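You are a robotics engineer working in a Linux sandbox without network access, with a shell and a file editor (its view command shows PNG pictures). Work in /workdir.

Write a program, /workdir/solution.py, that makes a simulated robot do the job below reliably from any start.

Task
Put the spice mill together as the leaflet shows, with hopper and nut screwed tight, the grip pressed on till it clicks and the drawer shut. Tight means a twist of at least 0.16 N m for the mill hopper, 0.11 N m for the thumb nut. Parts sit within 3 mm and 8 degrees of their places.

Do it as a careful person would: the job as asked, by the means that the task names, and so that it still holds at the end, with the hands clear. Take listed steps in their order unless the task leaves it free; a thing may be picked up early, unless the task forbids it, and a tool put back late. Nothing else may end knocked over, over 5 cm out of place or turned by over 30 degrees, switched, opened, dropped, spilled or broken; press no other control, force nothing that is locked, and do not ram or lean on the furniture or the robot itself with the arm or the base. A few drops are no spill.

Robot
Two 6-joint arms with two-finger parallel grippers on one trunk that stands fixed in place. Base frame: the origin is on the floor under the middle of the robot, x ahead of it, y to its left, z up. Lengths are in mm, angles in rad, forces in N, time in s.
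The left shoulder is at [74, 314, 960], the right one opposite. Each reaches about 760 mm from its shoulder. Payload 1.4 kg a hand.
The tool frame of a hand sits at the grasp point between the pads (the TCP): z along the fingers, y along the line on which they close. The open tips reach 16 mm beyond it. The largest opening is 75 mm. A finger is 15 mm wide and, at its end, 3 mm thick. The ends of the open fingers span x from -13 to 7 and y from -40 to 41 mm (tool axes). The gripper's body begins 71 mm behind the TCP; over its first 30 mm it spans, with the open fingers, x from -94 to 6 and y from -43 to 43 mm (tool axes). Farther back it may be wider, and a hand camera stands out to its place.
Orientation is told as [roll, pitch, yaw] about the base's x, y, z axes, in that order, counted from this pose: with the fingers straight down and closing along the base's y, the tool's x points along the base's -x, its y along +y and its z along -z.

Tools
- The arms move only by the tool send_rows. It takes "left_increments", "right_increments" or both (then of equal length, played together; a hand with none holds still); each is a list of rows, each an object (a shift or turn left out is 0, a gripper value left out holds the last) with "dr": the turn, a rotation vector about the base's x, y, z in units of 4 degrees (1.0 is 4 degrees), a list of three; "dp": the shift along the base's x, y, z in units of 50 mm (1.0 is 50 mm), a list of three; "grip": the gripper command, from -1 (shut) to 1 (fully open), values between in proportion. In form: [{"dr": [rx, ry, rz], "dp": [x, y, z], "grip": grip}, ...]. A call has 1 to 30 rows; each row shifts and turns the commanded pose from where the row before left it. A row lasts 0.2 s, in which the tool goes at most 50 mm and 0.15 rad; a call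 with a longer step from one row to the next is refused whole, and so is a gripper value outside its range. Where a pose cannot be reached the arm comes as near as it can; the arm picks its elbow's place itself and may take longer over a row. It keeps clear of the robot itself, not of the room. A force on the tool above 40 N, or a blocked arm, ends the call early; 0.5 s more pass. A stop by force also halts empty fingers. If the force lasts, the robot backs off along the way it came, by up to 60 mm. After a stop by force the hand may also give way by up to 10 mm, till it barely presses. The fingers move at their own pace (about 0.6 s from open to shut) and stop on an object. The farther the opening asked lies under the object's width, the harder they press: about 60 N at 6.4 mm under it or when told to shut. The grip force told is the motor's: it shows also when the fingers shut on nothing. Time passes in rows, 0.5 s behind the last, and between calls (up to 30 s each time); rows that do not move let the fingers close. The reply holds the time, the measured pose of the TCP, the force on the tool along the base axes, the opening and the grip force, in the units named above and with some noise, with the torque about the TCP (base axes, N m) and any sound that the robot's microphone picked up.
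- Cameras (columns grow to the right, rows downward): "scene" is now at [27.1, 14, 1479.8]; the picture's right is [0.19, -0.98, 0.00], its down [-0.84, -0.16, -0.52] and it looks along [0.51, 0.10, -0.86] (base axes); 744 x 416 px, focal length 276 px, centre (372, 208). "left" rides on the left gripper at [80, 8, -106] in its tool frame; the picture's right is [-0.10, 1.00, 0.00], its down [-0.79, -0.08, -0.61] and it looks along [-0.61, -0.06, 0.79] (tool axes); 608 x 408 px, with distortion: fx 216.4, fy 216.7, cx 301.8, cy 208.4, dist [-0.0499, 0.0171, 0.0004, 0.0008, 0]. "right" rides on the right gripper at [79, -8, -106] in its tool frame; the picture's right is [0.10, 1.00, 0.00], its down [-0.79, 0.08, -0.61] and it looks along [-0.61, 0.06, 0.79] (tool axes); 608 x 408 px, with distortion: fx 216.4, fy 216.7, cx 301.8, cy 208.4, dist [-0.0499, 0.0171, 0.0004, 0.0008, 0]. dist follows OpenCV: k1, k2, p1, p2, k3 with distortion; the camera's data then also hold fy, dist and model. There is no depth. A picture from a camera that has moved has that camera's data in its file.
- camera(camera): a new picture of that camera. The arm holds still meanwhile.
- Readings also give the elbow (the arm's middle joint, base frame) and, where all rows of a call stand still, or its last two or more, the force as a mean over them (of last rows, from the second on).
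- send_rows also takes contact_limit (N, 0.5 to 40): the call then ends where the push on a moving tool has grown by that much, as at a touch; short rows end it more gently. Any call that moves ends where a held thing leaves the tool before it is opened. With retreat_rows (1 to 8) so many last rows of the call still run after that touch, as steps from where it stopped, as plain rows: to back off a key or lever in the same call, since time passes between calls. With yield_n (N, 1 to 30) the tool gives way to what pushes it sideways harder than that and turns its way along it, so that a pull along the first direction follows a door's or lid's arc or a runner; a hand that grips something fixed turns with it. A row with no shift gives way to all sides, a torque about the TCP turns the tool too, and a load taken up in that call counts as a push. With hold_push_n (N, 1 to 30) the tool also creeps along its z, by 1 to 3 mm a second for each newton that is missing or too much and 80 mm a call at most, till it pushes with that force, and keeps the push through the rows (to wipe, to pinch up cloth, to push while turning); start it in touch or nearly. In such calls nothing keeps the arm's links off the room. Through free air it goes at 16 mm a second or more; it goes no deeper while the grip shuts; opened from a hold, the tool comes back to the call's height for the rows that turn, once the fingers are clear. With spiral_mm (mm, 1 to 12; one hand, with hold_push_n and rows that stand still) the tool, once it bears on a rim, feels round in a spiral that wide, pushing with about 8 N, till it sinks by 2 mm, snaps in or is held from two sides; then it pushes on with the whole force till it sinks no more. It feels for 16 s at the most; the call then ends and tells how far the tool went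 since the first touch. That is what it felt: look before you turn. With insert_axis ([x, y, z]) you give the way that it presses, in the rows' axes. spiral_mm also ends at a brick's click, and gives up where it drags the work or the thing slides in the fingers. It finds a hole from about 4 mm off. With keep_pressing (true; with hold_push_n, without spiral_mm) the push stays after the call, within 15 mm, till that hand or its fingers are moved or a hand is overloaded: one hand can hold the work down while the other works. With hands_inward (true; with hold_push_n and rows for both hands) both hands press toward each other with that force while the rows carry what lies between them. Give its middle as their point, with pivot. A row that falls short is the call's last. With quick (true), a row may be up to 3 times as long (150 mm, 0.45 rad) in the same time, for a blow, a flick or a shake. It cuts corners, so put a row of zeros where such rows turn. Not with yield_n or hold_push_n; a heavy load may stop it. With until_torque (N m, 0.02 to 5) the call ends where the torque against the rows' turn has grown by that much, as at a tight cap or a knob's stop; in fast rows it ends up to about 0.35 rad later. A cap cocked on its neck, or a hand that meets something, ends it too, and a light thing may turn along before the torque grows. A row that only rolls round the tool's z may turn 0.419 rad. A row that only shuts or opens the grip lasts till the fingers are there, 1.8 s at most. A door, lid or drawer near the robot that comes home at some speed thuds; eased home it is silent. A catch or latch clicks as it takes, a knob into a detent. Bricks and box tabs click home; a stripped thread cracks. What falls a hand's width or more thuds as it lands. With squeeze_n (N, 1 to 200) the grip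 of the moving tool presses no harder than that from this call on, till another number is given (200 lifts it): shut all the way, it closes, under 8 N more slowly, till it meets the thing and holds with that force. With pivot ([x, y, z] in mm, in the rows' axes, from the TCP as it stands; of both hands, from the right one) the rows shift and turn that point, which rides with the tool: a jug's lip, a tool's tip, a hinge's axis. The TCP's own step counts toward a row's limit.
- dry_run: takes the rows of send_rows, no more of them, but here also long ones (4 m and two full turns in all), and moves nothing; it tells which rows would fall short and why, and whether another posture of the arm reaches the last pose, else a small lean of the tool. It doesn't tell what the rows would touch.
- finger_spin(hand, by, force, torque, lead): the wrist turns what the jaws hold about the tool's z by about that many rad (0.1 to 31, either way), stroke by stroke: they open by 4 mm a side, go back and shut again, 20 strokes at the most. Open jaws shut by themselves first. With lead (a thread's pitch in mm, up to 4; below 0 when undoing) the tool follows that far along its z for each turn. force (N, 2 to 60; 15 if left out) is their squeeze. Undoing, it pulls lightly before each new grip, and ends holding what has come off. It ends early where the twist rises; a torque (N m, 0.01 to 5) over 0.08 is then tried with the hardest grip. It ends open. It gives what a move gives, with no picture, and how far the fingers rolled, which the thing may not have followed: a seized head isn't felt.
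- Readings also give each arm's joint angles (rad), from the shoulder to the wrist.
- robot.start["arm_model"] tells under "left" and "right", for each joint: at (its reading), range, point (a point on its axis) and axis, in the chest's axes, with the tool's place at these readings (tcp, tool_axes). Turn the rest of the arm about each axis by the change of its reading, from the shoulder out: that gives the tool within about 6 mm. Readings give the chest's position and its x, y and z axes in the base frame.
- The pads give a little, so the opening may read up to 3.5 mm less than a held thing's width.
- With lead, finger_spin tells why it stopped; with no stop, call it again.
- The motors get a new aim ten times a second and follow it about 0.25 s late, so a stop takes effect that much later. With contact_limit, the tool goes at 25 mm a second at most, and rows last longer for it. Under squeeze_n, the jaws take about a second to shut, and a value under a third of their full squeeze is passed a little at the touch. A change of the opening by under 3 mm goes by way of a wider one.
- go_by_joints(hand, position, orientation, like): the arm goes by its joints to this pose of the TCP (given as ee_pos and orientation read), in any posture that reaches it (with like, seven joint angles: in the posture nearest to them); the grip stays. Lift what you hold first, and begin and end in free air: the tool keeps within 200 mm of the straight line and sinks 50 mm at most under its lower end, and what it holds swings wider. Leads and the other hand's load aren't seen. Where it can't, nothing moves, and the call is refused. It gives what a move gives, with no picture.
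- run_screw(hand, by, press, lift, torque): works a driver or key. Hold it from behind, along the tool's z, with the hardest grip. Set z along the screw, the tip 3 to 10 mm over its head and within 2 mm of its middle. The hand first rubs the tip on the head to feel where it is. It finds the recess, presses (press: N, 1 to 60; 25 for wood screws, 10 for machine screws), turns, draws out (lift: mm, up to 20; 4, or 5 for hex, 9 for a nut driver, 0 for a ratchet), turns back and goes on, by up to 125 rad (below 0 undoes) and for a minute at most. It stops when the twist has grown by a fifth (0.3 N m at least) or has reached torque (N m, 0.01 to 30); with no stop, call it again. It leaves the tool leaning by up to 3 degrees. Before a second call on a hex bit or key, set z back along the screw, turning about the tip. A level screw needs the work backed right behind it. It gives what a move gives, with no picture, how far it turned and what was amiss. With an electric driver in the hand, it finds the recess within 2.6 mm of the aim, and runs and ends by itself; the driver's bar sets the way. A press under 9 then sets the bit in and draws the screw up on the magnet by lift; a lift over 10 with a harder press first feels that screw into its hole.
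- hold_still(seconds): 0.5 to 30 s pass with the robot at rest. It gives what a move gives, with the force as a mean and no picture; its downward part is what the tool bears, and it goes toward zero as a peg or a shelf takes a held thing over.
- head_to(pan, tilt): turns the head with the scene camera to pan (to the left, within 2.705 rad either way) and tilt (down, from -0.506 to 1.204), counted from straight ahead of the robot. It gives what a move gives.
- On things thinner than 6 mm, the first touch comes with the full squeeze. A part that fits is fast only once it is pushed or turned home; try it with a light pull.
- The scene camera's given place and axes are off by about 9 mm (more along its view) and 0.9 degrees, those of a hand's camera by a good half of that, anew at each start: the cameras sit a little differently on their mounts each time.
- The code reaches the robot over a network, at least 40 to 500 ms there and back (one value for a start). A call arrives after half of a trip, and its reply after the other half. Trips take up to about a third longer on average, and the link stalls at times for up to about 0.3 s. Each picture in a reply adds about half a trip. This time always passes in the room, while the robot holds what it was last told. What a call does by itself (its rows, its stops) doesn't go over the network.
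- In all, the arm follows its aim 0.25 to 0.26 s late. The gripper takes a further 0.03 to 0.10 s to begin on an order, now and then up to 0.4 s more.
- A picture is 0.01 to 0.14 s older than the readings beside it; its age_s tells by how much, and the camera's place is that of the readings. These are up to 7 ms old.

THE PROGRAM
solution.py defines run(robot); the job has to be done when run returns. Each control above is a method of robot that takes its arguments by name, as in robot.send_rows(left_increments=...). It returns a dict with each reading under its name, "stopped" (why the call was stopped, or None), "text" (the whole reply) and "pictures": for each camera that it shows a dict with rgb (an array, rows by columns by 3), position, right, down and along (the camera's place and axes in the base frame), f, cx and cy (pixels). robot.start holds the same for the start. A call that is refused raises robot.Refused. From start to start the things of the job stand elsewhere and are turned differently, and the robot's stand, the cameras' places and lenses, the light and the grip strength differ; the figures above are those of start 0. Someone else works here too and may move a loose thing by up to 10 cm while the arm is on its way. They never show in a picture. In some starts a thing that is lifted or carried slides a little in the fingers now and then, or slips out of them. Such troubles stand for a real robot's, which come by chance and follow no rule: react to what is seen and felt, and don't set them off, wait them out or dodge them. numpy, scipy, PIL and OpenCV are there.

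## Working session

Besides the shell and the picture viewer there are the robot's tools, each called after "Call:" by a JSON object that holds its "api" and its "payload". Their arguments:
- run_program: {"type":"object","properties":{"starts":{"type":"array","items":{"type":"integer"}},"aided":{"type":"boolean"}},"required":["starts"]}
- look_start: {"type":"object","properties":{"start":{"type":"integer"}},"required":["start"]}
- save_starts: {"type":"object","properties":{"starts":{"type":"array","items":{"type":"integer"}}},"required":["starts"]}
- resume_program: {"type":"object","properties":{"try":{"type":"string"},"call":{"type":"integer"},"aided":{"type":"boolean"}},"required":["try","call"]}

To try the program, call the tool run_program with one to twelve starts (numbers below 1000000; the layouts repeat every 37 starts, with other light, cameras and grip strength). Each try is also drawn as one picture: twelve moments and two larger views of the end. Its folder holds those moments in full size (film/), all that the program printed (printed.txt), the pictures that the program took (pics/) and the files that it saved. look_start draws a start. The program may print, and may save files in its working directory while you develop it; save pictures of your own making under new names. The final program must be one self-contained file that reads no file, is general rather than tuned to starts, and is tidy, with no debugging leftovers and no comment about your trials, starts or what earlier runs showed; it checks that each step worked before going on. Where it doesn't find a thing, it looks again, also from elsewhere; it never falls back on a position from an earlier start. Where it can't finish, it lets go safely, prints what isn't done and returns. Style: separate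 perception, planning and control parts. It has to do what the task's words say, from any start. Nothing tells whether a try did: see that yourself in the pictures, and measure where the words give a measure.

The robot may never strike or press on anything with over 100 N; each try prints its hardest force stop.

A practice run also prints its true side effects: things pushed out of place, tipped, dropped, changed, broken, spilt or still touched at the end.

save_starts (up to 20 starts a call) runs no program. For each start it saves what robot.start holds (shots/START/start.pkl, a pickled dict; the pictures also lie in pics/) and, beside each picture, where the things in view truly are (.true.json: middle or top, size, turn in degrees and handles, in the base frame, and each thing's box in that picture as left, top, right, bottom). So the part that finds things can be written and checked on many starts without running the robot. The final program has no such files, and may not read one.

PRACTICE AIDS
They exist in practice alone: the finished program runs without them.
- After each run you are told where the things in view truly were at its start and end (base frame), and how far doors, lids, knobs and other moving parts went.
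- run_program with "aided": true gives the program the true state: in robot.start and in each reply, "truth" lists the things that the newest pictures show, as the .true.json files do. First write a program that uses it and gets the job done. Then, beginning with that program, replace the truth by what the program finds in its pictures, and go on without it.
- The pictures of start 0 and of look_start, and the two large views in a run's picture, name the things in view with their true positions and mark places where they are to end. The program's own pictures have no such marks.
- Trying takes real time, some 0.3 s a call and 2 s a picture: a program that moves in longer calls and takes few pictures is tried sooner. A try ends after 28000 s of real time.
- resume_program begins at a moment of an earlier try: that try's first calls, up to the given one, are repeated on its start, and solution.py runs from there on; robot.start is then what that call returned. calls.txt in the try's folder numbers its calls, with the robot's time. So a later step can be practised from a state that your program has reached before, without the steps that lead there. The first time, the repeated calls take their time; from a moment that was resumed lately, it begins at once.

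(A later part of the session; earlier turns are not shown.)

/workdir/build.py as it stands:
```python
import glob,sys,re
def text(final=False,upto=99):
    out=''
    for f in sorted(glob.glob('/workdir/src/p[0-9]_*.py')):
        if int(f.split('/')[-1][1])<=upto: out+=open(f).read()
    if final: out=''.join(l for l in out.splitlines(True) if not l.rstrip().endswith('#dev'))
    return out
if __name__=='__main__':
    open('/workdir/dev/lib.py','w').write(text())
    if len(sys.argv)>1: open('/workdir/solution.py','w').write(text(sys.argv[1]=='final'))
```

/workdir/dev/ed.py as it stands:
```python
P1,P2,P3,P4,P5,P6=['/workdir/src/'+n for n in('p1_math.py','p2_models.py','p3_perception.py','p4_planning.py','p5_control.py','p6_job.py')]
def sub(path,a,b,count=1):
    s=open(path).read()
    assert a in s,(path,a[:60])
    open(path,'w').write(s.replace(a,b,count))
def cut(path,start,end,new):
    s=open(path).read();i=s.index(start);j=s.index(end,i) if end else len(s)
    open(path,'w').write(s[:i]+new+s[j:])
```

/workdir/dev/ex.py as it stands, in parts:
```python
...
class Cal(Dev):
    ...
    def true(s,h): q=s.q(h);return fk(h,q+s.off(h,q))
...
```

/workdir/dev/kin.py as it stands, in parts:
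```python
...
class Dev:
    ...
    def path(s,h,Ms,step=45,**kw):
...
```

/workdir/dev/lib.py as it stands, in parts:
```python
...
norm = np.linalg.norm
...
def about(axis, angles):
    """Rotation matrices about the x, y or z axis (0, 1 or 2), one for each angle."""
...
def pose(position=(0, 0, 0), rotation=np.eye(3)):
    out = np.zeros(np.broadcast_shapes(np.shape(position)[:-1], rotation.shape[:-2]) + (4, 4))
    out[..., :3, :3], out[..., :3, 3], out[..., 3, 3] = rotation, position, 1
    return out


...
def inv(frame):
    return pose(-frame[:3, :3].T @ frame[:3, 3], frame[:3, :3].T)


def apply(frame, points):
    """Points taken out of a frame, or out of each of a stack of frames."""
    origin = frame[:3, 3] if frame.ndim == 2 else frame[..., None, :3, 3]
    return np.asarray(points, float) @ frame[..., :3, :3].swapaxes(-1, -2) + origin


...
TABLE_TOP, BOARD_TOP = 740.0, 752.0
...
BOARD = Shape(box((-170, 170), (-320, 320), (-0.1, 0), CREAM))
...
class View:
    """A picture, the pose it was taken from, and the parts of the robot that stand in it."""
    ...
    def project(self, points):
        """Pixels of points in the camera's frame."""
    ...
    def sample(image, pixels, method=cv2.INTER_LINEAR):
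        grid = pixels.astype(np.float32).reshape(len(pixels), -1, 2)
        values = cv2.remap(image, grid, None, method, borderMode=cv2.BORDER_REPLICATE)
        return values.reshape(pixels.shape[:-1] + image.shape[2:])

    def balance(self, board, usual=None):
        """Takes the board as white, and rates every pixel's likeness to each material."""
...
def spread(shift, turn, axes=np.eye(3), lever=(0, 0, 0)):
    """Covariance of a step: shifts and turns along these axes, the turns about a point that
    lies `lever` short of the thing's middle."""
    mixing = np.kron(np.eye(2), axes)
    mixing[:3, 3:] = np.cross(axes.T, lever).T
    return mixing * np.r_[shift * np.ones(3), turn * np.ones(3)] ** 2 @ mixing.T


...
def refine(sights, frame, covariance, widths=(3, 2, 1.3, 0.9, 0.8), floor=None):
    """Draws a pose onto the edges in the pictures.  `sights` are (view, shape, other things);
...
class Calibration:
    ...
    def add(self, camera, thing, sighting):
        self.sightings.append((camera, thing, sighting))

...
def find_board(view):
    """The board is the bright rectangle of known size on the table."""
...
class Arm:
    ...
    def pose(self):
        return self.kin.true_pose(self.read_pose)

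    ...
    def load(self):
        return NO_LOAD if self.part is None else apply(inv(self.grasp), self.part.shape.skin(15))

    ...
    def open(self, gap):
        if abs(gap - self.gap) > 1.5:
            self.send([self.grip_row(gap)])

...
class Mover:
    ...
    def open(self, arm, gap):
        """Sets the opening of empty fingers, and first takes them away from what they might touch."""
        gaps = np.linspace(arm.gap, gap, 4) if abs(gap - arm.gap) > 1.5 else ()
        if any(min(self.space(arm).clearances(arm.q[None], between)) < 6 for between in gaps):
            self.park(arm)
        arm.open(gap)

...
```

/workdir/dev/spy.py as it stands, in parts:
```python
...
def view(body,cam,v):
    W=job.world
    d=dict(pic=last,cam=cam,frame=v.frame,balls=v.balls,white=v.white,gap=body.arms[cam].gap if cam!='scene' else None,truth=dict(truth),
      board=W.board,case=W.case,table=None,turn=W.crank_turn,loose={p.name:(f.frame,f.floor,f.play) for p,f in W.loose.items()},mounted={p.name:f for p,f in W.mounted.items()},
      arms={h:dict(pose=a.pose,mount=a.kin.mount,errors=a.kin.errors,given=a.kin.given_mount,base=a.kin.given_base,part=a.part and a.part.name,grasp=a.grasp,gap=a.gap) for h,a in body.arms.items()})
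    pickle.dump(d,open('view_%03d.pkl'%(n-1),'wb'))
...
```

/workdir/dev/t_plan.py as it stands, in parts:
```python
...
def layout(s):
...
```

```bash
cd /workdir; cat src/p3_perception.py
```

```text
# ======================================================================================
# Perception
# ======================================================================================

# Each material's colour relative to the board: log brightness, redness and blueness,
# then the spread of these three.
PALETTE = {
    CREAM: (-0.05, 0.00, 0.00, 0.20, 0.025, 0.030),
    SLATE: (-0.33, -0.015, 0.03, 0.20, 0.025, 0.030),
    BLACK: (-1.55, -0.01, 0.06, 0.36, 0.040, 0.055),
    REDWOOD: (-1.15, 0.50, -0.25, 0.33, 0.070, 0.075),
    BEECH: (-0.70, 0.22, -0.34, 0.33, 0.050, 0.085),
    BRASS: (-1.05, 0.26, -1.00, 0.45, 0.085, 0.300),
    RED: (-1.10, 0.95, -0.07, 0.30, 0.190, 0.060),
    IRON: (-1.00, 0.01, -0.015, 0.28, 0.028, 0.038),
    STEEL: (-0.55, 0.02, -0.01, 0.20, 0.032, 0.038),
}


def colour_features(rgb, white):
    logs = np.log(rgb / white + 0.03)
    return np.stack([logs.mean(-1), logs[..., 0] - logs[..., 1], logs[..., 2] - logs[..., 1]], -1)


def camera_frame(picture):
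    axes = np.array([picture["right"], picture["down"], picture["along"]], float).T
    return pose(picture["position"], Rotation.from_matrix(axes).as_matrix())


class View:
    """A picture, the pose it was taken from, and the parts of the robot that stand in it."""

    def __init__(self, picture):
        self.rgb = np.asarray(picture["rgb"], np.float32)
        self.given = self.frame = camera_frame(picture)
        self.focal = np.array([picture["f"], picture.get("fy", picture["f"])])
        self.centre = np.array([picture["cx"], picture["cy"]])
        self.lens = np.array(picture.get("dist", np.zeros(5)), float)
        self.own_hand, self.balls = [], np.zeros((0, 4))
        self.white = self.likeness = self.plain = None

    def seen_from(self, frame):
        other = copy.copy(self)
        other.frame = frame
        return other

    def project(self, points):
        """Pixels of points in the camera's frame."""
        x, y = np.moveaxis(points[..., :2] / np.maximum(points[..., 2:], 1e-3), -1, 0)
        k1, k2, p1, p2, _ = self.lens
        r = x * x + y * y
        gain = 1 + r * (k1 + k2 * r)
        return self.centre + self.focal * np.stack([x * gain + 2 * p1 * x * y + p2 * (r + 2 * x * x),
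                                                    y * gain + 2 * p2 * x * y + p1 * (r + 2 * y * y)], -1)

    def rays(self, pixels):
        matrix = np.array([[self.focal[0], 0, self.centre[0]], [0, self.focal[1], self.centre[1]], Z])
        flat = cv2.undistortPoints(pixels.reshape(-1, 1, 2).astype(float), matrix, self.lens)[:, 0]
        return unit(np.c_[flat, np.ones(len(flat))])

    def inside(self, pixels, border=3):
        return ((pixels > border) & (pixels < np.array(self.rgb.shape[1::-1]) - 1 - border)).all(-1)

    def cast(self, things, rays):
        back = inv(self.frame)
        return cast([(shape, back @ frame) for shape, frame in things] + self.own_hand, rays)

    def open_to(self, points, others):
        """Which points, in the camera's frame, are in the picture with nothing before them."""
        seen = self.inside(self.project(points))
        rays, ranges = unit(points[seen]), norm(points[seen], axis=-1)
        clear = self.cast(others, rays)[0] > ranges
        for *centre, radius in self.balls:
            along = rays @ centre
            clear &= (np.dot(centre, centre) - along ** 2 > radius ** 2) | (along < 0) | (along > ranges)
        seen[seen] = clear
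        return seen

    def free_for(self, shape, points, others):
        """Which points are open to view and not before something of this shape's colours."""
        flat = points.reshape(-1, 3)
        behind = np.isin(self.cast(others, unit(flat))[2], shape.materials)
        return (self.open_to(flat, others) & ~behind).reshape(points.shape[:-1])

    @staticmethod
    def sample(image, pixels, method=cv2.INTER_LINEAR):
        grid = pixels.astype(np.float32).reshape(len(pixels), -1, 2)
        values = cv2.remap(image, grid, None, method, borderMode=cv2.BORDER_REPLICATE)
        return values.reshape(pixels.shape[:-1] + image.shape[2:])

    def balance(self, board, usual=None):
        """Takes the board as white, and rates every pixel's likeness to each material."""
        grid = np.mgrid[-160:161:10, -310:311:10, 0:1].reshape(3, -1).T
        points = apply(inv(self.frame) @ board, grid)
        pixels = self.project(points[self.open_to(points, [])])
        self.white = usual
        if len(pixels) > 150 or usual is None:
            colours = self.sample(self.rgb, pixels) if len(pixels) else self.rgb.reshape(-1, 3)
            ranked = colours[np.argsort(colours.sum(1))]
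            self.white = np.median(ranked[len(ranked) * 6 // 10:], axis=0)
        features = colour_features(cv2.GaussianBlur(self.rgb, (0, 0), 0.6), self.white)
        odds = np.full((len(PALETTE) + 1,) + features.shape[:2], 0.3, np.float32)
        for material, row in PALETTE.items():
            mean, spread = np.float32(row).reshape(2, 3)
            odds[material] = (1 + (((features - mean) / spread) ** 2).sum(-1) / 5) ** -4 / spread.prod()
        self.likeness = like = odds / odds.max(0)
        like[BLACK], like[IRON] = np.maximum(like[[BLACK, IRON]], 0.45 * like[[IRON, BLACK]])
        like[BRASS] = np.maximum(like[BRASS], 0.35 * like[BEECH])
        self.plain = like[[CREAM, SLATE, STEEL]].max(0)


def spread(shift, turn, axes=np.eye(3), lever=(0, 0, 0)):
    """Covariance of a step: shifts and turns along these axes, the turns about a point that
    lies `lever` short of the thing's middle."""
    mixing = np.kron(np.eye(2), axes)
    mixing[:3, 3:] = np.cross(axes.T, lever).T
    return mixing * np.r_[shift * np.ones(3), turn * np.ones(3)] ** 2 @ mixing.T


def outline(view, shape, frame, others):
    """Visible edge points of a thing: places in the camera's frame, pixels, normals in the
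    picture, and the materials on both sides."""
    relative = inv(view.frame) @ frame
    pixel = norm(apply(relative, shape.middle)) / view.focal[0]
    spacing = max(2.5 * pixel, shape.radius / 25)
    edges = [edge for solid in shape.solids for edge in solid.edges(inv(relative)[:3, 3], spacing)]
    points = apply(relative, np.vstack([edge[0] for edge in edges]))
    tangents = np.vstack([edge[1] for edge in edges]) @ relative[:3, :3].T
    things = [(shape, frame)] + others
    seen = view.open_to(points - 0.4 * unit(points), things)
    points, pixels = points[seen], view.project(points[seen])
    if not len(points):
        return points, pixels, pixels, np.zeros((2, 0), int)
    normals = unit(view.project(points + 0.1 * tangents[seen]) - pixels)[:, ::-1] * [1, -1]
    sides = view.cast(things, view.rays(np.vstack([pixels - 0.8 * normals, pixels + 0.8 * normals])))
    depth, facing, material, owner = (side.reshape(2, len(points), -1).squeeze(-1) if side.ndim == 1
                                      else side.reshape(2, -1, 3) for side in sides)
    depth = np.minimum(depth, 1e6)
    real = ((material[0] != material[1]) | ((facing[0] * facing[1]).sum(1) < 0.8)
            | (abs(depth[0] - depth[1]) > 4 + 3 * pixel)) & (owner == 0).any(0)
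    real &= ~((owner > 0) & (depth < norm(points, axis=1) + 1)).any(0)
    real &= (owner[0] == owner[1]) | (material[0] != material[1])
    return points[real], pixels[real], normals[real], material[:, real]


def edge_peaks(view, pixels, normals, materials, reach):
    """Along each normal: where the picture has edges, and how well each suits the materials."""
    steps = np.arange(-reach - 3, reach + 3.01, 0.5)
    line = pixels[:, None] + steps[:, None] * normals[:, None]
    aside = normals[:, None, ::-1] * [1, -1]
    profile = sum(view.sample(view.rgb, line + k * aside, cv2.INTER_CUBIC) for k in (-1, 0, 1)) / 3
    profile = ndimage.gaussian_filter1d(profile, 1.0, axis=1)
    slope = norm(profile[:, 2:] - profile[:, :-2], axis=2) / np.sqrt(3)
    before, here, after = slope[:, 3:-5], slope[:, 4:-4], slope[:, 5:-3]
    strength = (here / (0.04 * profile[:, 5:-5].mean(2) + 2.5)) ** 2
    weight = np.where((here > before) & (here >= after), strength / (1 + strength), 0)
    weight *= np.minimum(1, 2 * here / (here.max(1, keepdims=True) + 1e-6))
    width, height = np.array(view.rgb.shape[1::-1]) - 1
    columns, rows = np.moveaxis(np.clip(line.round().astype(int), 0, [width, height]), -1, 0)
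    for material, part in zip(materials, (np.s_[:, 1:-9], np.s_[:, 9:-1])):
        like = view.likeness[material[:, None], rows, columns][part]
        weight *= np.where(material[:, None] == UNKNOWN, 1, 0.3 + 0.7 * like)
    finer = 0.25 * (before - after) / np.minimum(before - 2 * here + after, -1e-6)
    return steps[5:-5] + np.clip(finer, -0.5, 0.5), weight


@dataclass
class Fit:
    """A thing's pose; `support` is the share of its edges that the pictures bear out."""
    frame: np.ndarray
    support: float = 0.0
    information: np.ndarray = None
    score: float = 0.0
    floor: float = None
    play: float = 0.0
    odds: float = 1.0


def refine(sights, frame, covariance, widths=(3, 2, 1.3, 0.9, 0.8), floor=None):
    """Draws a pose onto the edges in the pictures.  `sights` are (view, shape, other things);
    the pose keeps to its prior covariance and, if given, stays standing on the floor height."""
    start, prior, body = frame, np.linalg.inv(covariance + 1e-9 * np.eye(6)), sights[0][1]
    support, information = 0.0, np.zeros((6, 6))
    for width in widths:
        middle, found = apply(frame, body.middle), []
        for view, shape, others in sights:
            points, pixels, normals, materials = outline(view, shape, frame, others)
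            if len(points):
                slope = np.stack([((view.project(points + 0.01 * axis) - pixels) * normals).sum(1)
                                  for axis in view.frame[:3, :3]], 1) / 0.01
                found.append((np.c_[slope, np.cross(apply(view.frame, points) - middle, slope)],
                              *edge_peaks(view, pixels, normals, materials, int(2.5 * width + 1.5))))
        if sum(len(rows) for rows, _, _ in found) < 8:
            return Fit(frame, 0.0, np.zeros((6, 6)))
        rows, offsets, weights = (np.vstack(column) for column in zip(*found))
        held, pull = prior.copy(), -prior @ step_between(start, frame, apply(start, body.middle))
        if floor is not None:
            held[2, 2] += 0.5
            pull[2] += 0.5 * (floor - apply(frame, body.corners)[:, 2].min())
        step = np.zeros(6)
        for _ in range(6):
            near = weights * np.exp(-0.5 * ((offsets - (rows @ step)[:, None]) / width) ** 2)
            total = near.sum(1) + 1e-9
            trust = total / (total + 0.12)
            weighted = rows.T * trust / (3 * width ** 2)
            information = weighted @ rows
            step = np.linalg.solve(information + held, weighted @ ((near * offsets).sum(1) / total) + pull)
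        frame, support = stepped(frame, step, middle), trust.mean()
    return Fit(frame, support, information)


class Window:
    """A small upright picture cut out around a point, to be matched with drawings of a thing."""
    HALF, SLIDE = 20, 13

    def __init__(self, view, shape, point, others, slide=SLIDE):
        self.view, self.shape, self.slide = view, shape, slide
        self.point = apply(inv(view.frame), point)
        self.cell = shape.radius / (self.HALF - 3)
        axes = rot(swing(Z, unit(self.point)))
        down, right = np.mgrid[-self.HALF - slide:self.HALF + slide + 1,
                               -self.HALF - slide:self.HALF + slide + 1] * self.cell
        self.grid = self.point + right[..., None] * axes[:, 0] + down[..., None] * axes[:, 1]
        pixels = view.project(self.grid)
        self.like = {m: view.sample(view.likeness[m], pixels) for m in shape.materials}
        self.clear = view.free_for(shape, self.grid, others).astype(np.float32)
        foreign = 1 - view.sample(view.plain, pixels)
        self.any = np.max([*self.like.values(), 0.5 * foreign], axis=0) * self.clear

    def match(self, frame):
        """Overlap of the thing's drawing with its colours, and the pose slid to the best one."""
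        size, inner = 2 * self.HALF + 1, slice(self.slide, self.slide + 2 * self.HALF + 1)
        drawn = cast([(self.shape, inv(self.view.frame) @ frame)],
                     unit(self.grid[inner, inner].reshape(-1, 3)))[2].reshape(size, size)
        body = (drawn > 0).astype(np.float32)
        band = cv2.dilate(body, np.ones((7, 7), np.uint8)) - body

        def summed(image, mask):
            return cv2.matchTemplate(image, mask.astype(np.float32), cv2.TM_CCORR)

        inside = sum(summed(like * self.clear, drawn == m) for m, like in self.like.items())
        area = 0.8 * summed(self.clear, body) + 0.2 * body.sum()
        shares = inside / (area + summed(self.any, band) + 1)
        row, column = np.unravel_index(shares.argmax(), shares.shape)
        ray = unit(self.view.frame[:3, :3] @ self.grid[row + self.HALF, column + self.HALF])
        return shares[row, column], ray


def overlap(view, shape, frame, others, slide=1):
    """How well the picture's colours bear out a thing at this pose."""
    return max(Window(view, shape, apply(frame, shape.middle), others, slide).match(frame)[0], 0)


def rated(fit, view, shape, others):
    """The fit with its score, in which edges and colours count alike.  Bare steel has so little
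    colour that its edges count for more."""
    share = 0.2 if shape.colour == STEEL else 0.5
    fit.score = fit.odds * fit.support ** (1 - share) * overlap(view, shape, fit.frame, others) ** share
    return fit


def right_way_up(view, part, fit, others):
    """A tube has the same outline both ways up, so its inner edges have to decide."""
    if part not in (ring, hopper):
        return fit
    reverse = refine([(view, part.shape, others)], fit.frame @ pose(2 * part.shape.middle, about(0, np.pi)),
                     spread(1, 0.01), (2, 1.3, 0.9, 0.8))
    return replace(fit, frame=reverse.frame) if reverse.support > max(fit.support + 0.045, 0.6) else fit


def standing(shape, rotation, eye, ray, floor):
    """The pose with this rotation that stands on the floor and has its middle on the ray."""
    height = floor + ((shape.middle - shape.corners) @ rotation[2]).max()
    return pose(eye + ray * (height - eye[2]) / min(ray[2], -0.05) - rotation @ shape.middle, rotation)


def board_edge(board, point):
    """How far a point lies outside the board's nearest edge, and that edge's outward direction."""
    local = apply(inv(board), point)[:2]
    beyond = abs(local) - BOARD.high[:2]
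    axis = beyond.argmax()
    return beyond[axis], board[:3, axis] * np.sign(local[axis])


def ways_to_lie(part, board, point):
    """Rotations in which a part may lie here: with the floor, the play in its tilt, and odds."""
    beyond, outward = board_edge(board, point)
    yaws = np.arange(24) * np.pi / 12
    upright = [np.eye(3)] if part.is_round else list(about(2, yaws))
    floor = BOARD_TOP if beyond < 0 else TABLE_TOP
    ways = [(rotation, floor, 0.004, 1.0) for rotation in upright]
    if part is spindle:
        in_block = norm((point - (board @ BLOCK_ON_BOARD)[:3, 3])[:2]) < 60
        ways = [(np.eye(3), floor + BLOCK_FLOOR, 0.03, 1.0 if in_block else 0.85)]
    for roll in part.rolls:
        headings = yaws[:1] if part.is_round and roll == HEAD else yaws[::2]
        ways += [(about(2, yaw) @ about(0, roll), floor, 0.04, 0.9) for yaw in headings]
    if -8 < beyond < part.shape.radius and part is not spindle:
        tilts = (0.2, 0.45, 0.75) + part.rolls[:part.is_round] if part is not drawer else (0.18,)
        ways += [(rot(tilt * np.cross(Z, outward)) @ rotation, TABLE_TOP, 0.12, 0.96)
                 for tilt in tilts for rotation in upright]
        ways += [(rotation, TABLE_TOP + BOARD_TOP - floor, 0.004, 0.98) for rotation in upright]
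    return ways


def blobs(view, shape, region, others, count):
    """Places in a region (frame, lowest and highest x and y) where the thing's main colour
    gathers in about the thing's size."""
    frame, low, high = region
    cell, height = max(3.0, shape.radius / 8), shape.middle[2] - 3
    grid = np.mgrid[low[0]:high[0]:cell, low[1]:high[1]:cell, height:height + 1][..., 0]
    grid = apply(frame, np.moveaxis(grid, 0, -1))
    points = apply(inv(view.frame), grid)
    clear, pixels = view.free_for(shape, points, others), view.project(points)
    like = view.sample(view.likeness[shape.colour], pixels) * clear
    size = 0.4 * np.prod(shape.high - shape.low) ** (1 / 3) / cell
    gathered = ndimage.gaussian_filter(like, size) - ndimage.gaussian_filter(like, 2.5 * size)
    peaks = (gathered == ndimage.maximum_filter(gathered, int(2 * size) + 1)) & clear
    peaks &= gathered > max(0.03, 0.2 * gathered.max())
    return grid[peaks][np.argsort(-gathered[peaks])[:count]]


def rest_on_floor(view, shape, guess, others):
    """Draws a guess at how a thing lies onto the picture, and scores it."""
    fit = refine([(view, shape, others)], guess.frame, spread(6, (guess.play, guess.play, 0.2)),
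                 floor=guess.floor)
    fit.floor, fit.play, fit.odds = guess.floor, guess.play, guess.odds
    return rated(fit, view, shape, others)


def detect(view, shape, ways, region, others, count):
    """Searches a region for a thing; `ways(point)` says how it may lie there."""
    eye, guesses = view.frame[:3, 3], []
    for point in blobs(view, shape, region, others, count):
        window, ray, here = Window(view, shape, point, others), unit(point - eye), []
        for rotation, floor, play, odds in ways(point):
            value, slid = window.match(standing(shape, rotation, eye, ray, floor))
            here.append(Fit(standing(shape, rotation, eye, slid, floor), score=value * odds,
                            floor=floor, play=play, odds=odds))
        here.sort(key=lambda guess: -guess.score)
        guesses += here[:5] + [guess for guess in here[5:] if guess.odds == 1][:1]
    least = 0.72 * max((guess.score for guess in guesses), default=0)
    return [rest_on_floor(view, shape, guess, others) for guess in guesses if guess.score > least]


def visibility(view, shape, frame, others):
    """The share of a thing that is open to view."""
    return view.open_to(apply(inv(view.frame) @ frame, shape.skin(shape.radius / 2)), others).mean()


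def locate(views, shape, ways, region, others, count=4):
    """The pose of a thing that all these views bear out best."""
    found = [fit for view in views for fit in detect(view, shape, ways, region, others, count)
             if within(region, apply(fit.frame, shape.middle))]
    distinct = []
    for fit in sorted(found, key=lambda fit: -fit.score):
        if len(distinct) < 7 and not any(alike(shape, fit.frame, other.frame) for other in distinct):
            distinct.append(fit)
    return max((confirmed(views, shape, fit, others) for fit in distinct),
               key=lambda fit: fit.score, default=Fit(None))


def within(region, point):
    frame, low, high = region
    local = apply(inv(frame), point)[:2]
    return (local > low - 15).all() and (local < high + 15).all()


def alike(shape, a, b):
    middles = apply(np.array([a, b]), shape.middle[None])[:, 0]
    spin = 0 if len(shape.solids) == 1 else angle_between(a[:3, 0], b[:3, 0])
    return norm(middles[0] - middles[1]) < 6 and max(angle_between(a[:3, 2], b[:3, 2]), spin) < 0.15


def confirmed(views, shape, guess, others):
    """The guess as the best-placed view has it, with the mean score of all that can see it."""
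    middle = apply(guess.frame, shape.middle)
    weights = np.array([visibility(view, shape, guess.frame, others) ** 2 * view.focal[0]
                        / norm(middle - view.frame[:3, 3]) for view in views])
    order = [index for index in np.argsort(-weights)[:3] if weights[index] > 0.1]
    if not order:
        return Fit(None)
    best = rest_on_floor(views[order[0]], shape, guess, others)
    scores = [best.score]
    for view in (views[index] for index in order[1:]):
        fit = refine([(view, shape, others)], best.frame, spread(2, 0.02), (2, 1.3, 0.9))
        scores.append(best.odds * rated(fit, view, shape, others).score)
    best.score = np.average(scores, weights=weights[order])
    return best


def track(view, shape, frame, covariance, others, slide=Window.SLIDE):
    """Finds a thing whose pose is known to within a wide covariance."""
    middle, eye = apply(frame, shape.middle), view.frame[:3, 3]
    window = Window(view, shape, middle, others, slide)
    turns = np.linalg.cholesky(covariance[3:, 3:] + 1e-12 * np.eye(3)).T
    ray = unit(middle - eye)
    steps = [np.r_[ray * np.sqrt(ray @ covariance[:3, :3] @ ray), 0, 0, 0]]
    steps += [np.r_[0, 0, 0, turn] for turn in turns if norm(turn) > 0.03]
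    guesses = []
    for step in [np.zeros(6)] + [size * step for step in steps for size in (-1.3, 1.3)]:
        guess = stepped(frame, step, middle)
        value, slid = window.match(guess)
        guesses.append((value, shifted(guess, (slid - ray) * norm(middle + step[:3] - eye))))
    guesses.sort(key=lambda guess: -guess[0])
    fits = [refine([(view, shape, others)], guess, covariance, (4, 3, 3, 2, 1.3, 0.9, 0.8))
            for _, guess in guesses[:3]]
    return max((rated(fit, view, shape, others) for fit in fits), key=lambda fit: fit.score)


def best_of(view, shape, frames, priors, others, count=2):
    """Tries many poses as they are, and refines the best; `priors(frame)` is their covariance."""
    tried = [rated(refine([(view, shape, others)], frame, np.zeros((6, 6)), (1.5,)), view, shape, others)
             for frame in frames]
    tried.sort(key=lambda fit: -fit.score * fit.support)
    fits = [rated(refine([(view, shape, others)], fit.frame, priors(fit.frame), (2, 1.3, 0.9, 0.8)),
                  view, shape, others) for fit in tried[:count]]
    return max(fits, key=lambda fit: fit.score * fit.support)


def find_fingers(views, gaps, mount):
    """The pose of the fingers in the camera's frame, from pictures with several openings."""
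    cuff = [(Shape(box((-110, 20), (-80, 80), (-90, -41), BLACK)), np.eye(4))]
    sights = [(view.seen_from(mount), fingers(gap), cuff) for view, gap in zip(views, gaps)]
    for view, _, _ in sights:
        view.own_hand = []
    fit = refine(sights, np.eye(4), spread((4, 5, 6), 0.004), (7, 6, 5, 4, 3, 2, 1.5, 1, 0.8))
    return Sighting(sights[0][0], sights[0][1], fit)


class Sighting:
    """A fit as the camera has it, with the weight that it deserves in the calibration."""

    def __init__(self, view, shape, fit, wobble=(0.7, 0.002)):
        self.given, self.middle, self.support = view.given, shape.middle, fit.support
        self.seen = inv(view.frame) @ fit.frame
        axes = np.kron(np.eye(2), view.frame[:3, :3])
        sharp = axes.T @ fit.information @ axes
        blur = spread(*wobble, lever=apply(self.seen, shape.middle))
        values, vectors = np.linalg.eigh(sharp @ np.linalg.inv(np.eye(6) + blur @ sharp))
        self.root = np.sqrt(np.maximum(values, 0))[:, None] * vectors.T

    def misfit(self, expected):
        return self.root @ step_between(expected, self.seen, apply(self.seen, self.middle))


class Calibration:
    """Finds joint errors, camera mounts and the places of case and board that best explain
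    all sightings of them."""
    MOUNT, NECK, PLACE = [4, 5, 6] + [0.005] * 3, [7] * 3 + [0.012] * 3, [30, 30, 0.05]

    def __init__(self, arms, case, board):
        self.arms, self.first = arms, {"case": case, "board": board}
        self.places, self.head = dict(self.first), np.eye(4)
        self.sightings = []
        self.scale = np.concatenate([Kinematics.SPREAD, self.MOUNT] * 2 + [self.NECK] + [self.PLACE] * 2)
        self.values = np.zeros(len(self.scale))

    def add(self, camera, thing, sighting):
        self.sightings.append((camera, thing, sighting))

    def adopt(self, values):
        blocks = iter(np.split(values * self.scale, np.cumsum([10, 6, 10, 6, 6, 3])))
        for arm in self.arms.values():
            arm.errors, step = next(blocks), next(blocks)
            arm.mount = stepped(arm.given_mount, step, arm.given_mount[:3, 3])
        self.head = stepped(np.eye(4), next(blocks), np.zeros(3))
        for (thing, frame), (x, y, yaw) in zip(self.first.items(), blocks):
            self.places[thing] = shifted(frame, [x, y, 0]) @ spun(yaw)

    def camera(self, name, given):
        """Where a camera truly is."""
        if name not in self.arms:
            return given @ self.head
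        arm = self.arms[name]
        return arm.true_pose(given @ inv(arm.given_mount)) @ arm.mount

    def misfits(self, values):
        self.adopt(values)
        return np.concatenate([values] + [
            sighting.misfit(inv(self.arms[camera].mount) if thing == "fingers"
                            else inv(self.camera(camera, sighting.given)) @ self.places[thing])
            for camera, thing, sighting in self.sightings])

    def solve(self, rounds=3):
        """Gauss-Newton steps in which sightings that disagree with the rest count for less."""
        count = len(self.values)
        for index in range(rounds):
            misfits = self.misfits(self.values)
            slopes = np.array([self.misfits(self.values + 1e-4 * nudge) - misfits
                               for nudge in np.eye(count)]).T / 1e-4
            step, weights = np.zeros(count), np.ones(len(misfits))
            for _ in range(6):
                step = np.linalg.lstsq(slopes * weights[:, None], -misfits * weights, rcond=None)[0]
                left = ((misfits + slopes @ step)[count:].reshape(-1, 6) ** 2).sum(1)
                weights[count:] = np.repeat((1 + left / 15) ** -0.5, 6)
            self.values = self.values + step
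        return norm(self.misfits(self.values)[count:].reshape(-1, 6), axis=1)


def find_board(view):
    """The board is the bright rectangle of known size on the table."""
    cell = 4.0
    grid = np.moveaxis(np.mgrid[40:900:cell, -750:850:cell, BOARD_TOP:BOARD_TOP + 1][..., 0], 0, -1)
    bright = np.log(view.sample(view.rgb.mean(2), view.project(apply(inv(view.frame), grid))) + 10)
    slopes = np.array(np.gradient(ndimage.gaussian_filter(bright, 1.5)))
    slopes /= norm(slopes, axis=0) + 0.01
    offsets = np.moveaxis(np.mgrid[-100:101, -100:101, 0:1][..., 0], 0, -1) * cell
    best = (-np.inf, None)
    for yaw in np.radians(np.arange(-30, 31, 1.5)):
        inside = (abs(offsets @ about(2, yaw))[..., :2] < BOARD.high[:2]).all(-1).astype(float)
        votes = sum(cv2.filter2D(slope, -1, kernel, borderType=cv2.BORDER_CONSTANT)
                    for slope, kernel in zip(slopes, np.gradient(inside)))
        if votes.max() > best[0]:
            best = (votes.max(), pose(grid.reshape(-1, 3)[votes.argmax()], about(2, yaw)))
    view.balance(best[1])
    return refine([(view, BOARD, [])], best[1], spread(10, 0.015), (4, 3, 2, 1.3, 0.9))


def levelled(frame, height=BOARD_TOP):
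    return pose([*frame[:2, 3], height], about(2, heading(frame[:3, 0])))
```

View /workdir/v/a.png

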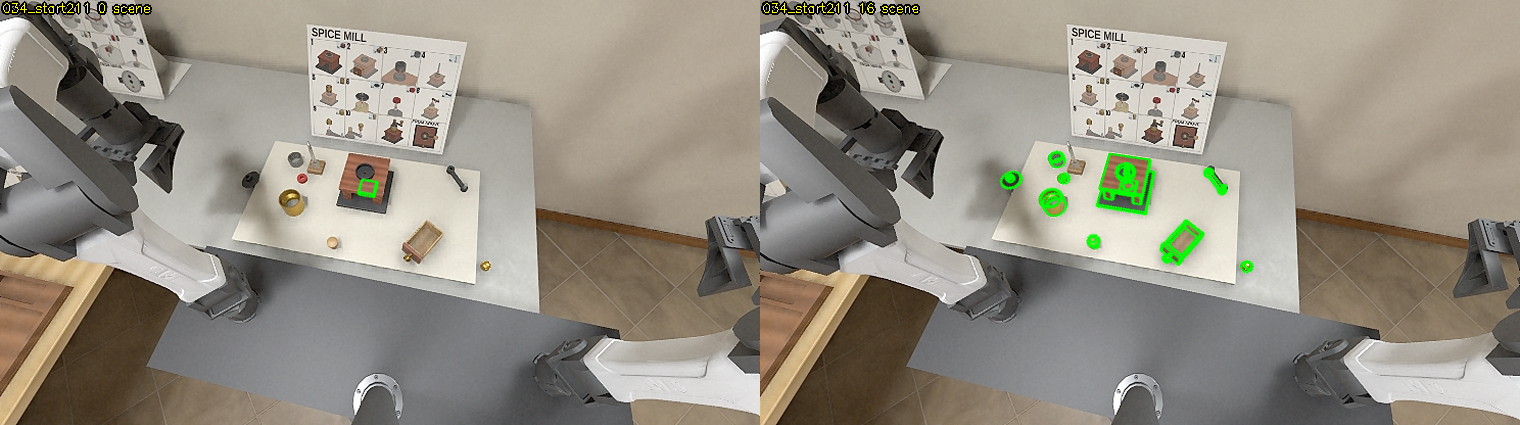

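```bash
cd /workdir; cat dev/rp.py | head -60; grep -h "^1.*board 0\.[0-9]* case" runs/03[1-4]_*/log.txt | awk '{print $6}' | sort | tr '\n' ' '; grep -H "calibrated" runs/03[1-4]_*/log.txt | awk '{print $1,$8,$10}' | tr '\n' ';' | sed 's/runs\///g; s/\/log.txt:1//g'
```

```text
"""offline replay of view_NNN.pkl"""
from lib import *
import lib,pickle,glob,os,time
from sv import tile
from data import draw,label,NAMES
np.set_printoptions(precision=2,suppress=True,linewidth=170)
BY={p.name:p for p in PARTS}
def rundir(run): return glob.glob(f'/workdir/runs/{run}*')[0] if '_' not in run else f'/workdir/runs/{run}'
def get(run,i):
    d=pickle.load(open(f'{rundir(run)}/view_{i:03d}.pkl','rb'))
    v=View(d['pic']);v.frame=d['frame'];v.balls=d['balls']
    if d['cam']!='scene': v.own_hand=[(hand_shape(round(d['gap'])),inv(d['arms'][d['cam']]['mount']))]
    W=World();W.board,W.case,W.crank_turn=d['board'],d['case'],d['turn']
    W.loose={BY[n]:Fit(f[0],floor=f[1],play=f[2]) for n,f in d['loose'].items()};W.mounted={BY[n]:f for n,f in d['mounted'].items()}
    v.balance(W.board,d['white'])
    return v,W,d
def held(d):
    return [(BY[a['part']].shape,a['pose']@inv(a['grasp'])) for a in d['arms'].values() if a['part']]
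if __name__=='__main__':
    import sys
    # rp.py out cols size mode run:idx,...   mode: full | mill | raw
    out,cols,size,mode=sys.argv[1],int(sys.argv[2]),int(sys.argv[3]),sys.argv[4];ims=[]
    for a in sys.argv[5:]:
        run,idx=a.split(':')
        for t in idx.split(','):
            for i in range(int(t.split('-')[0]),int(t.split('-')[-1])+1):
                v,W,d=get(run,i)
                th=[t for t in W.things() if t[0] is not LEAFLET]+held(d)
                if mode=='raw': im=draw(v,[],size,False)
                elif mode=='full': im=draw(v,th,size,False)
                elif mode=='mill': im=draw(v,[(CASE,W.case)]+[(p.shape,W.case@f) for p,f in W.mounted.items()]+held(d),size)
                elif mode=='held': im=draw(v,held(d),size,pad=25)
                else: im=draw(v,[(BY[mode].shape,W.loose[BY[mode]].frame)],size,pad=30)
                ims.append(label(im,f'{run} {i} {d["cam"]}'))
    tile(ims,cols,out)
0.57 0.81 0.81 0.82 0.82 0.83 0.83 0.83 0.83 0.84 0.84 0.85 0.85 0.85 0.85 0.85 0.86 0.86 0.86 0.86 0.86 0.86 0.87 0.88 033_start148 3.0 1.4;033_start149 3.5 1.4;033_start150 5.2 1.8;033_start152 3.2 1.7;033_start153 4.0 1.8;033_start154 4.2 1.8;033_start155 4.0 1.8;033_start160 3.9 1.6;033_start161 4.0 2.2;033_start163 4.1 1.8;033_start164 3.7 1.7;033_start166 3.9 1.8;034_start190 4.3 1.7;034_start204 3.7 2.0;034_start205 3.3 1.7;034_start206 3.3 1.8;034_start209 4.4 1.9;034_start210 3.9 1.7;034_start211 8.1 3.0;034_start212 4.1 2.1;034_start213 2.9 1.7;034_start215 4.2 1.8;034_start216 4.4 1.7;034_start217 2.7 1.4;
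```

```bash
cd /workdir/dev; ls ../shots | wc -l; sed -n 1,40p data.py; cat > t_board.py <<'E'
from rp import *
import sys,json
def cands(view,N=5):
    cell = 4.0
    grid = np.moveaxis(np.mgrid[40:900:cell, -750:850:cell, BOARD_TOP:BOARD_TOP + 1][..., 0], 0, -1)
    bright = np.log(view.sample(view.rgb.mean(2), view.project(apply(inv(view.frame), grid))) + 10)
    slopes = np.array(np.gradient(ndimage.gaussian_filter(bright, 1.5)))
    slopes /= norm(slopes, axis=0) + 0.01
    offsets = np.moveaxis(np.mgrid[-100:101, -100:101, 0:1][..., 0], 0, -1) * cell
    yaws=np.radians(np.arange(-30, 31, 1.5));votes=[]
    for yaw in yaws:
        inside = (abs(offsets @ about(2, yaw))[..., :2] < BOARD.high[:2]).all(-1).astype(float)
        votes.append(sum(cv2.filter2D(slope, -1, kernel, borderType=cv2.BORDER_CONSTANT)
                    for slope, kernel in zip(slopes, np.gradient(inside))))
    votes=np.array(votes)
    peaks=np.argwhere(votes==ndimage.maximum_filter(votes,5))
    peaks=peaks[np.argsort(-votes[tuple(peaks.T)])[:N]]
    out=[]
    for y,i,j in peaks:
        F=pose(grid[i,j],about(2,yaws[y]));view.balance(F)
        f=refine([(view, BOARD, [])], F, spread(10, 0.015), (4, 3, 2, 1.3, 0.9))
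        out.append((votes[y,i,j],f.support,F[:2,3],f.frame[:3,3]))
    return out
if __name__=='__main__':
    for r in sys.argv[1:]:
        d=pickle.load(open(f'/workdir/runs/{r}/view_000.pkl','rb'));v=View(d['pic'])
        print(r)
        for c in cands(v): print('   %.0f %.2f'%c[:2],c[2].round(),c[3].round())
E
python3 t_board.py 034_start211 034_start212 034_start204
```

```text
37
from lib import *
import pickle,glob,os,time
from sv import load,tile
np.set_printoptions(precision=2,suppress=True,linewidth=170)
RUNS=sorted(os.path.basename(p) for p in glob.glob('/workdir/runs/025_start*'))
NAMES={'spice drawer':drawer,'ring burr':ring,'burr spindle':spindle,'mill hopper':hopper,'hopper cover':cover,'thrust collar':collar,'mill crank':crank,'thumb nut':nut,'crank grip':grip}
def snaps(run): return [load(run,i) for i in range(len(glob.glob(f'/workdir/runs/{run}/snap_*.pkl')))]
def draw(view,things,size=None,crop=True,pad=10,gamma=0.7):
    U=[outline(view,s,f,[])[1] for s,f in things];A=np.vstack(U+[np.zeros((0,2))])
    if crop and len(A): lo=np.maximum(A.min(0)-pad,0).astype(int);hi=(A.max(0)+pad).astype(int)
    else: lo=np.zeros(2,int);hi=np.array(view.rgb.shape[1::-1])
    im=view.rgb[lo[1]:hi[1],lo[0]:hi[0],::-1];sc=size/max(im.shape[:2]) if size else 1
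    im=(255*(im/255)**gamma).astype(np.uint8);im=cv2.resize(im,None,fx=sc,fy=sc,interpolation=cv2.INTER_CUBIC if sc>1 else cv2.INTER_AREA)
    for u in (A-lo+0.5)*sc-0.5: cv2.circle(im,tuple((u*16).astype(int)),12,(0,255,0),-1,cv2.LINE_AA,4)
    return im[::-1,::-1].copy() if view.lens.any() else im
def label(im,t):
    cv2.putText(im,t,(2,12),0,0.42,(0,0,0),3);cv2.putText(im,t,(2,12),0,0.42,(0,255,255),1);return im
034_start211
   275 0.57 [376. -22.] [378. -17. 755.]
   270 0.87 [420. 142.] [410. 143. 772.]
   249 0.67 [420. -22.] [414. -14. 765.]
   218 0.63 [376. 146.] [376. 140. 768.]
   200 0.86 [400. 142.] [409. 143. 773.]
034_start212
   306 0.83 [424. 114.] [422. 111. 753.]
   232 0.62 [424.  62.] [422.  60. 752.]
   217 0.57 [376. 114.] [383. 110. 752.]
   216 0.61 [424. -42.] [418. -36. 762.]
   213 0.54 [380. -46.] [392. -58. 725.]
034_start204
   410 0.85 [352. 178.] [358. 177. 743.]
   334 0.70 [352.  26.] [359.  23. 740.]
   270 0.85 [352. 142.] [358. 177. 742.]
   265 0.58 [352. 106.] [361.  97. 736.]
   258 0.57 [352. -18.] [358.  -2. 743.]
```

```bash
cd /workdir && python3 - <<'E'
import sys; sys.path.insert(0,'dev')
from ed import *
cut(P3,'''    best = (-np.inf, None)
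    for yaw in np.radians(np.arange(-30, 31, 1.5)):''','''def levelled''','''    rotations, votes = about(2, np.radians(np.arange(-30, 31, 1.5))), []
    for rotation in rotations:
        inside = (abs(offsets @ rotation)[..., :2] < BOARD.high[:2]).all(-1).astype(float)
        votes.append(sum(cv2.filter2D(slope, -1, kernel, borderType=cv2.BORDER_CONSTANT)
                         for slope, kernel in zip(slopes, np.gradient(inside))))
    peaks, fits = np.array(votes) == ndimage.maximum_filter(votes, 5), []
    for turn, row, column in np.argwhere(peaks)[np.argsort(-np.array(votes)[peaks])[:10]]:
        guess = pose(grid[row, column], rotations[turn])
        view.balance(guess)
        fits.append(refine([(view, BOARD, [])], guess, spread(10, 0.015), (4, 3, 2, 1.3, 0.9)))
    best = max(fits, key=lambda fit: fit.support)
    view.balance(best.frame)
    spy.boards = fits  #dev
    return best


''')
E
python3 build.py; cd dev; cat > t_board.py <<'E'
from rp import *
import sys,json,spy
items=[]
for s in sorted(os.listdir('../shots'),key=int):
    T={t['name']:t for t in json.load(open(f'../shots/{s}/pics/000_scene.true.json'))['things']}
    items.append((s,pickle.load(open(f'../shots/{s}/start.pkl','rb'))['pictures']['scene']))
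for r in sorted(glob.glob('../runs/*/view_000.pkl')):
    d=pickle.load(open(r,'rb'))
    if d['cam']=='scene': items.append((r.split('/')[2],d['pic']))
from t_plan import layout
seen=set()
for name,pic in items[int(sys.argv[1])::2]:
    s=int(name.split('start')[-1])
    if s in seen: continue
    seen.add(s)
    B=layout(s%37).board[:2,3]
    t=time.time();f=find_board(View(pic));t=time.time()-t
    wrong=[g.support for g in spy.boards if norm(g.frame[:2,3]-f.frame[:2,3])>12]
    rank=[i for i,g in enumerate(spy.boards) if norm(g.frame[:2,3]-f.frame[:2,3])<6][0]
    print(name,'%.2f next %.2f rank %d err'%(f.support,max(wrong),rank),(f.frame[:2,3]-B).round(),'z %.0f %.1fs'%(f.frame[2,3],t),flush=True)
E
export OMP_NUM_THREADS=1; (python3 t_board.py 0 > o1.txt 2>&1 &  python3 t_board.py 1 > o2.txt 2>&1; wait); cat o1.txt o2.txt | wc -l; cat o1.txt o2.txt | awk '{print $2-$4, $0}' | sort -n | head -14; cat o1.txt o2.txt | sort -k2 -n | head -4; grep -v "rank 0" o1.txt o2.txt
```

```text
85
0 25 0.60 next 0.60 rank 8 err [   0. -158.] z 723 1.9s
0 31 0.58 next 0.58 rank 7 err [-41.  -8.] z 757 1.9s
0 32 0.59 next 0.59 rank 3 err [-51.  -3.] z 772 1.9s
0.02 18 0.60 next 0.58 rank 6 err [  14. -150.] z 750 1.9s
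0.04 15 0.69 next 0.65 rank 4 err [ 5. 18.] z 733 1.9s
0.07 1 0.75 next 0.68 rank 0 err [-2. -0.] z 757 2.7s
0.07 6 0.63 next 0.56 rank 1 err [ -54. -149.] z 751 2.1s
0.09 028_start85 0.84 next 0.75 rank 0 err [17. -2.] z 752 1.8s
0.09 029_start122 0.83 next 0.74 rank 0 err [15.  7.] z 766 1.8s
0.09 10 0.67 next 0.58 rank 2 err [25.  2.] z 732 2.0s
0.09 12 0.70 next 0.61 rank 1 err [  2. -18.] z 754 1.9s
0.09 35 0.74 next 0.65 rank 1 err [2. 3.] z 756 1.9s
0.1 20 0.76 next 0.66 rank 1 err [-2.  6.] z 744 1.8s
0.11 14 0.74 next 0.63 rank 2 err [1. 8.] z 750 1.8s
31 0.58 next 0.58 rank 7 err [-41.  -8.] z 757 1.9s
32 0.59 next 0.59 rank 3 err [-51.  -3.] z 772 1.9s
18 0.60 next 0.58 rank 6 err [  14. -150.] z 750 1.9s
25 0.60 next 0.60 rank 8 err [   0. -158.] z 723 1.9s
o1.txt:2 0.74 next 0.63 rank 5 err [-6. -4.] z 748 2.4s
o1.txt:6 0.63 next 0.56 rank 1 err [ -54. -149.] z 751 2.1s
o1.txt:10 0.67 next 0.58 rank 2 err [25.  2.] z 732 2.0s
o1.txt:12 0.70 next 0.61 rank 1 err [  2. -18.] z 754 1.9s
o1.txt:14 0.74 next 0.63 rank 2 err [1. 8.] z 750 1.8s
o1.txt:18 0.60 next 0.58 rank 6 err [  14. -150.] z 750 1.9s
o1.txt:20 0.76 next 0.66 rank 1 err [-2.  6.] z 744 1.8s
o1.txt:24 0.75 next 0.63 rank 2 err [-6. -4.] z 761 1.9s
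o1.txt:30 0.77 next 0.59 rank 7 err [-7.  1.] z 749 1.9s
o1.txt:32 0.59 next 0.59 rank 3 err [-51.  -3.] z 772 1.9s
o1.txt:034_start211 0.87 next 0.67 rank 1 err [21.  5.] z 772 1.9s
o2.txt:15 0.69 next 0.65 rank 4 err [ 5. 18.] z 733 1.9s
o2.txt:23 0.75 next 0.59 rank 1 err [-7. 12.] z 749 1.9s
o2.txt:25 0.60 next 0.60 rank 8 err [   0. -158.] z 723 1.9s
o2.txt:31 0.58 next 0.58 rank 7 err [-41.  -8.] z 757 1.9s
o2.txt:35 0.74 next 0.65 rank 1 err [2. 3.] z 756 1.9s
```

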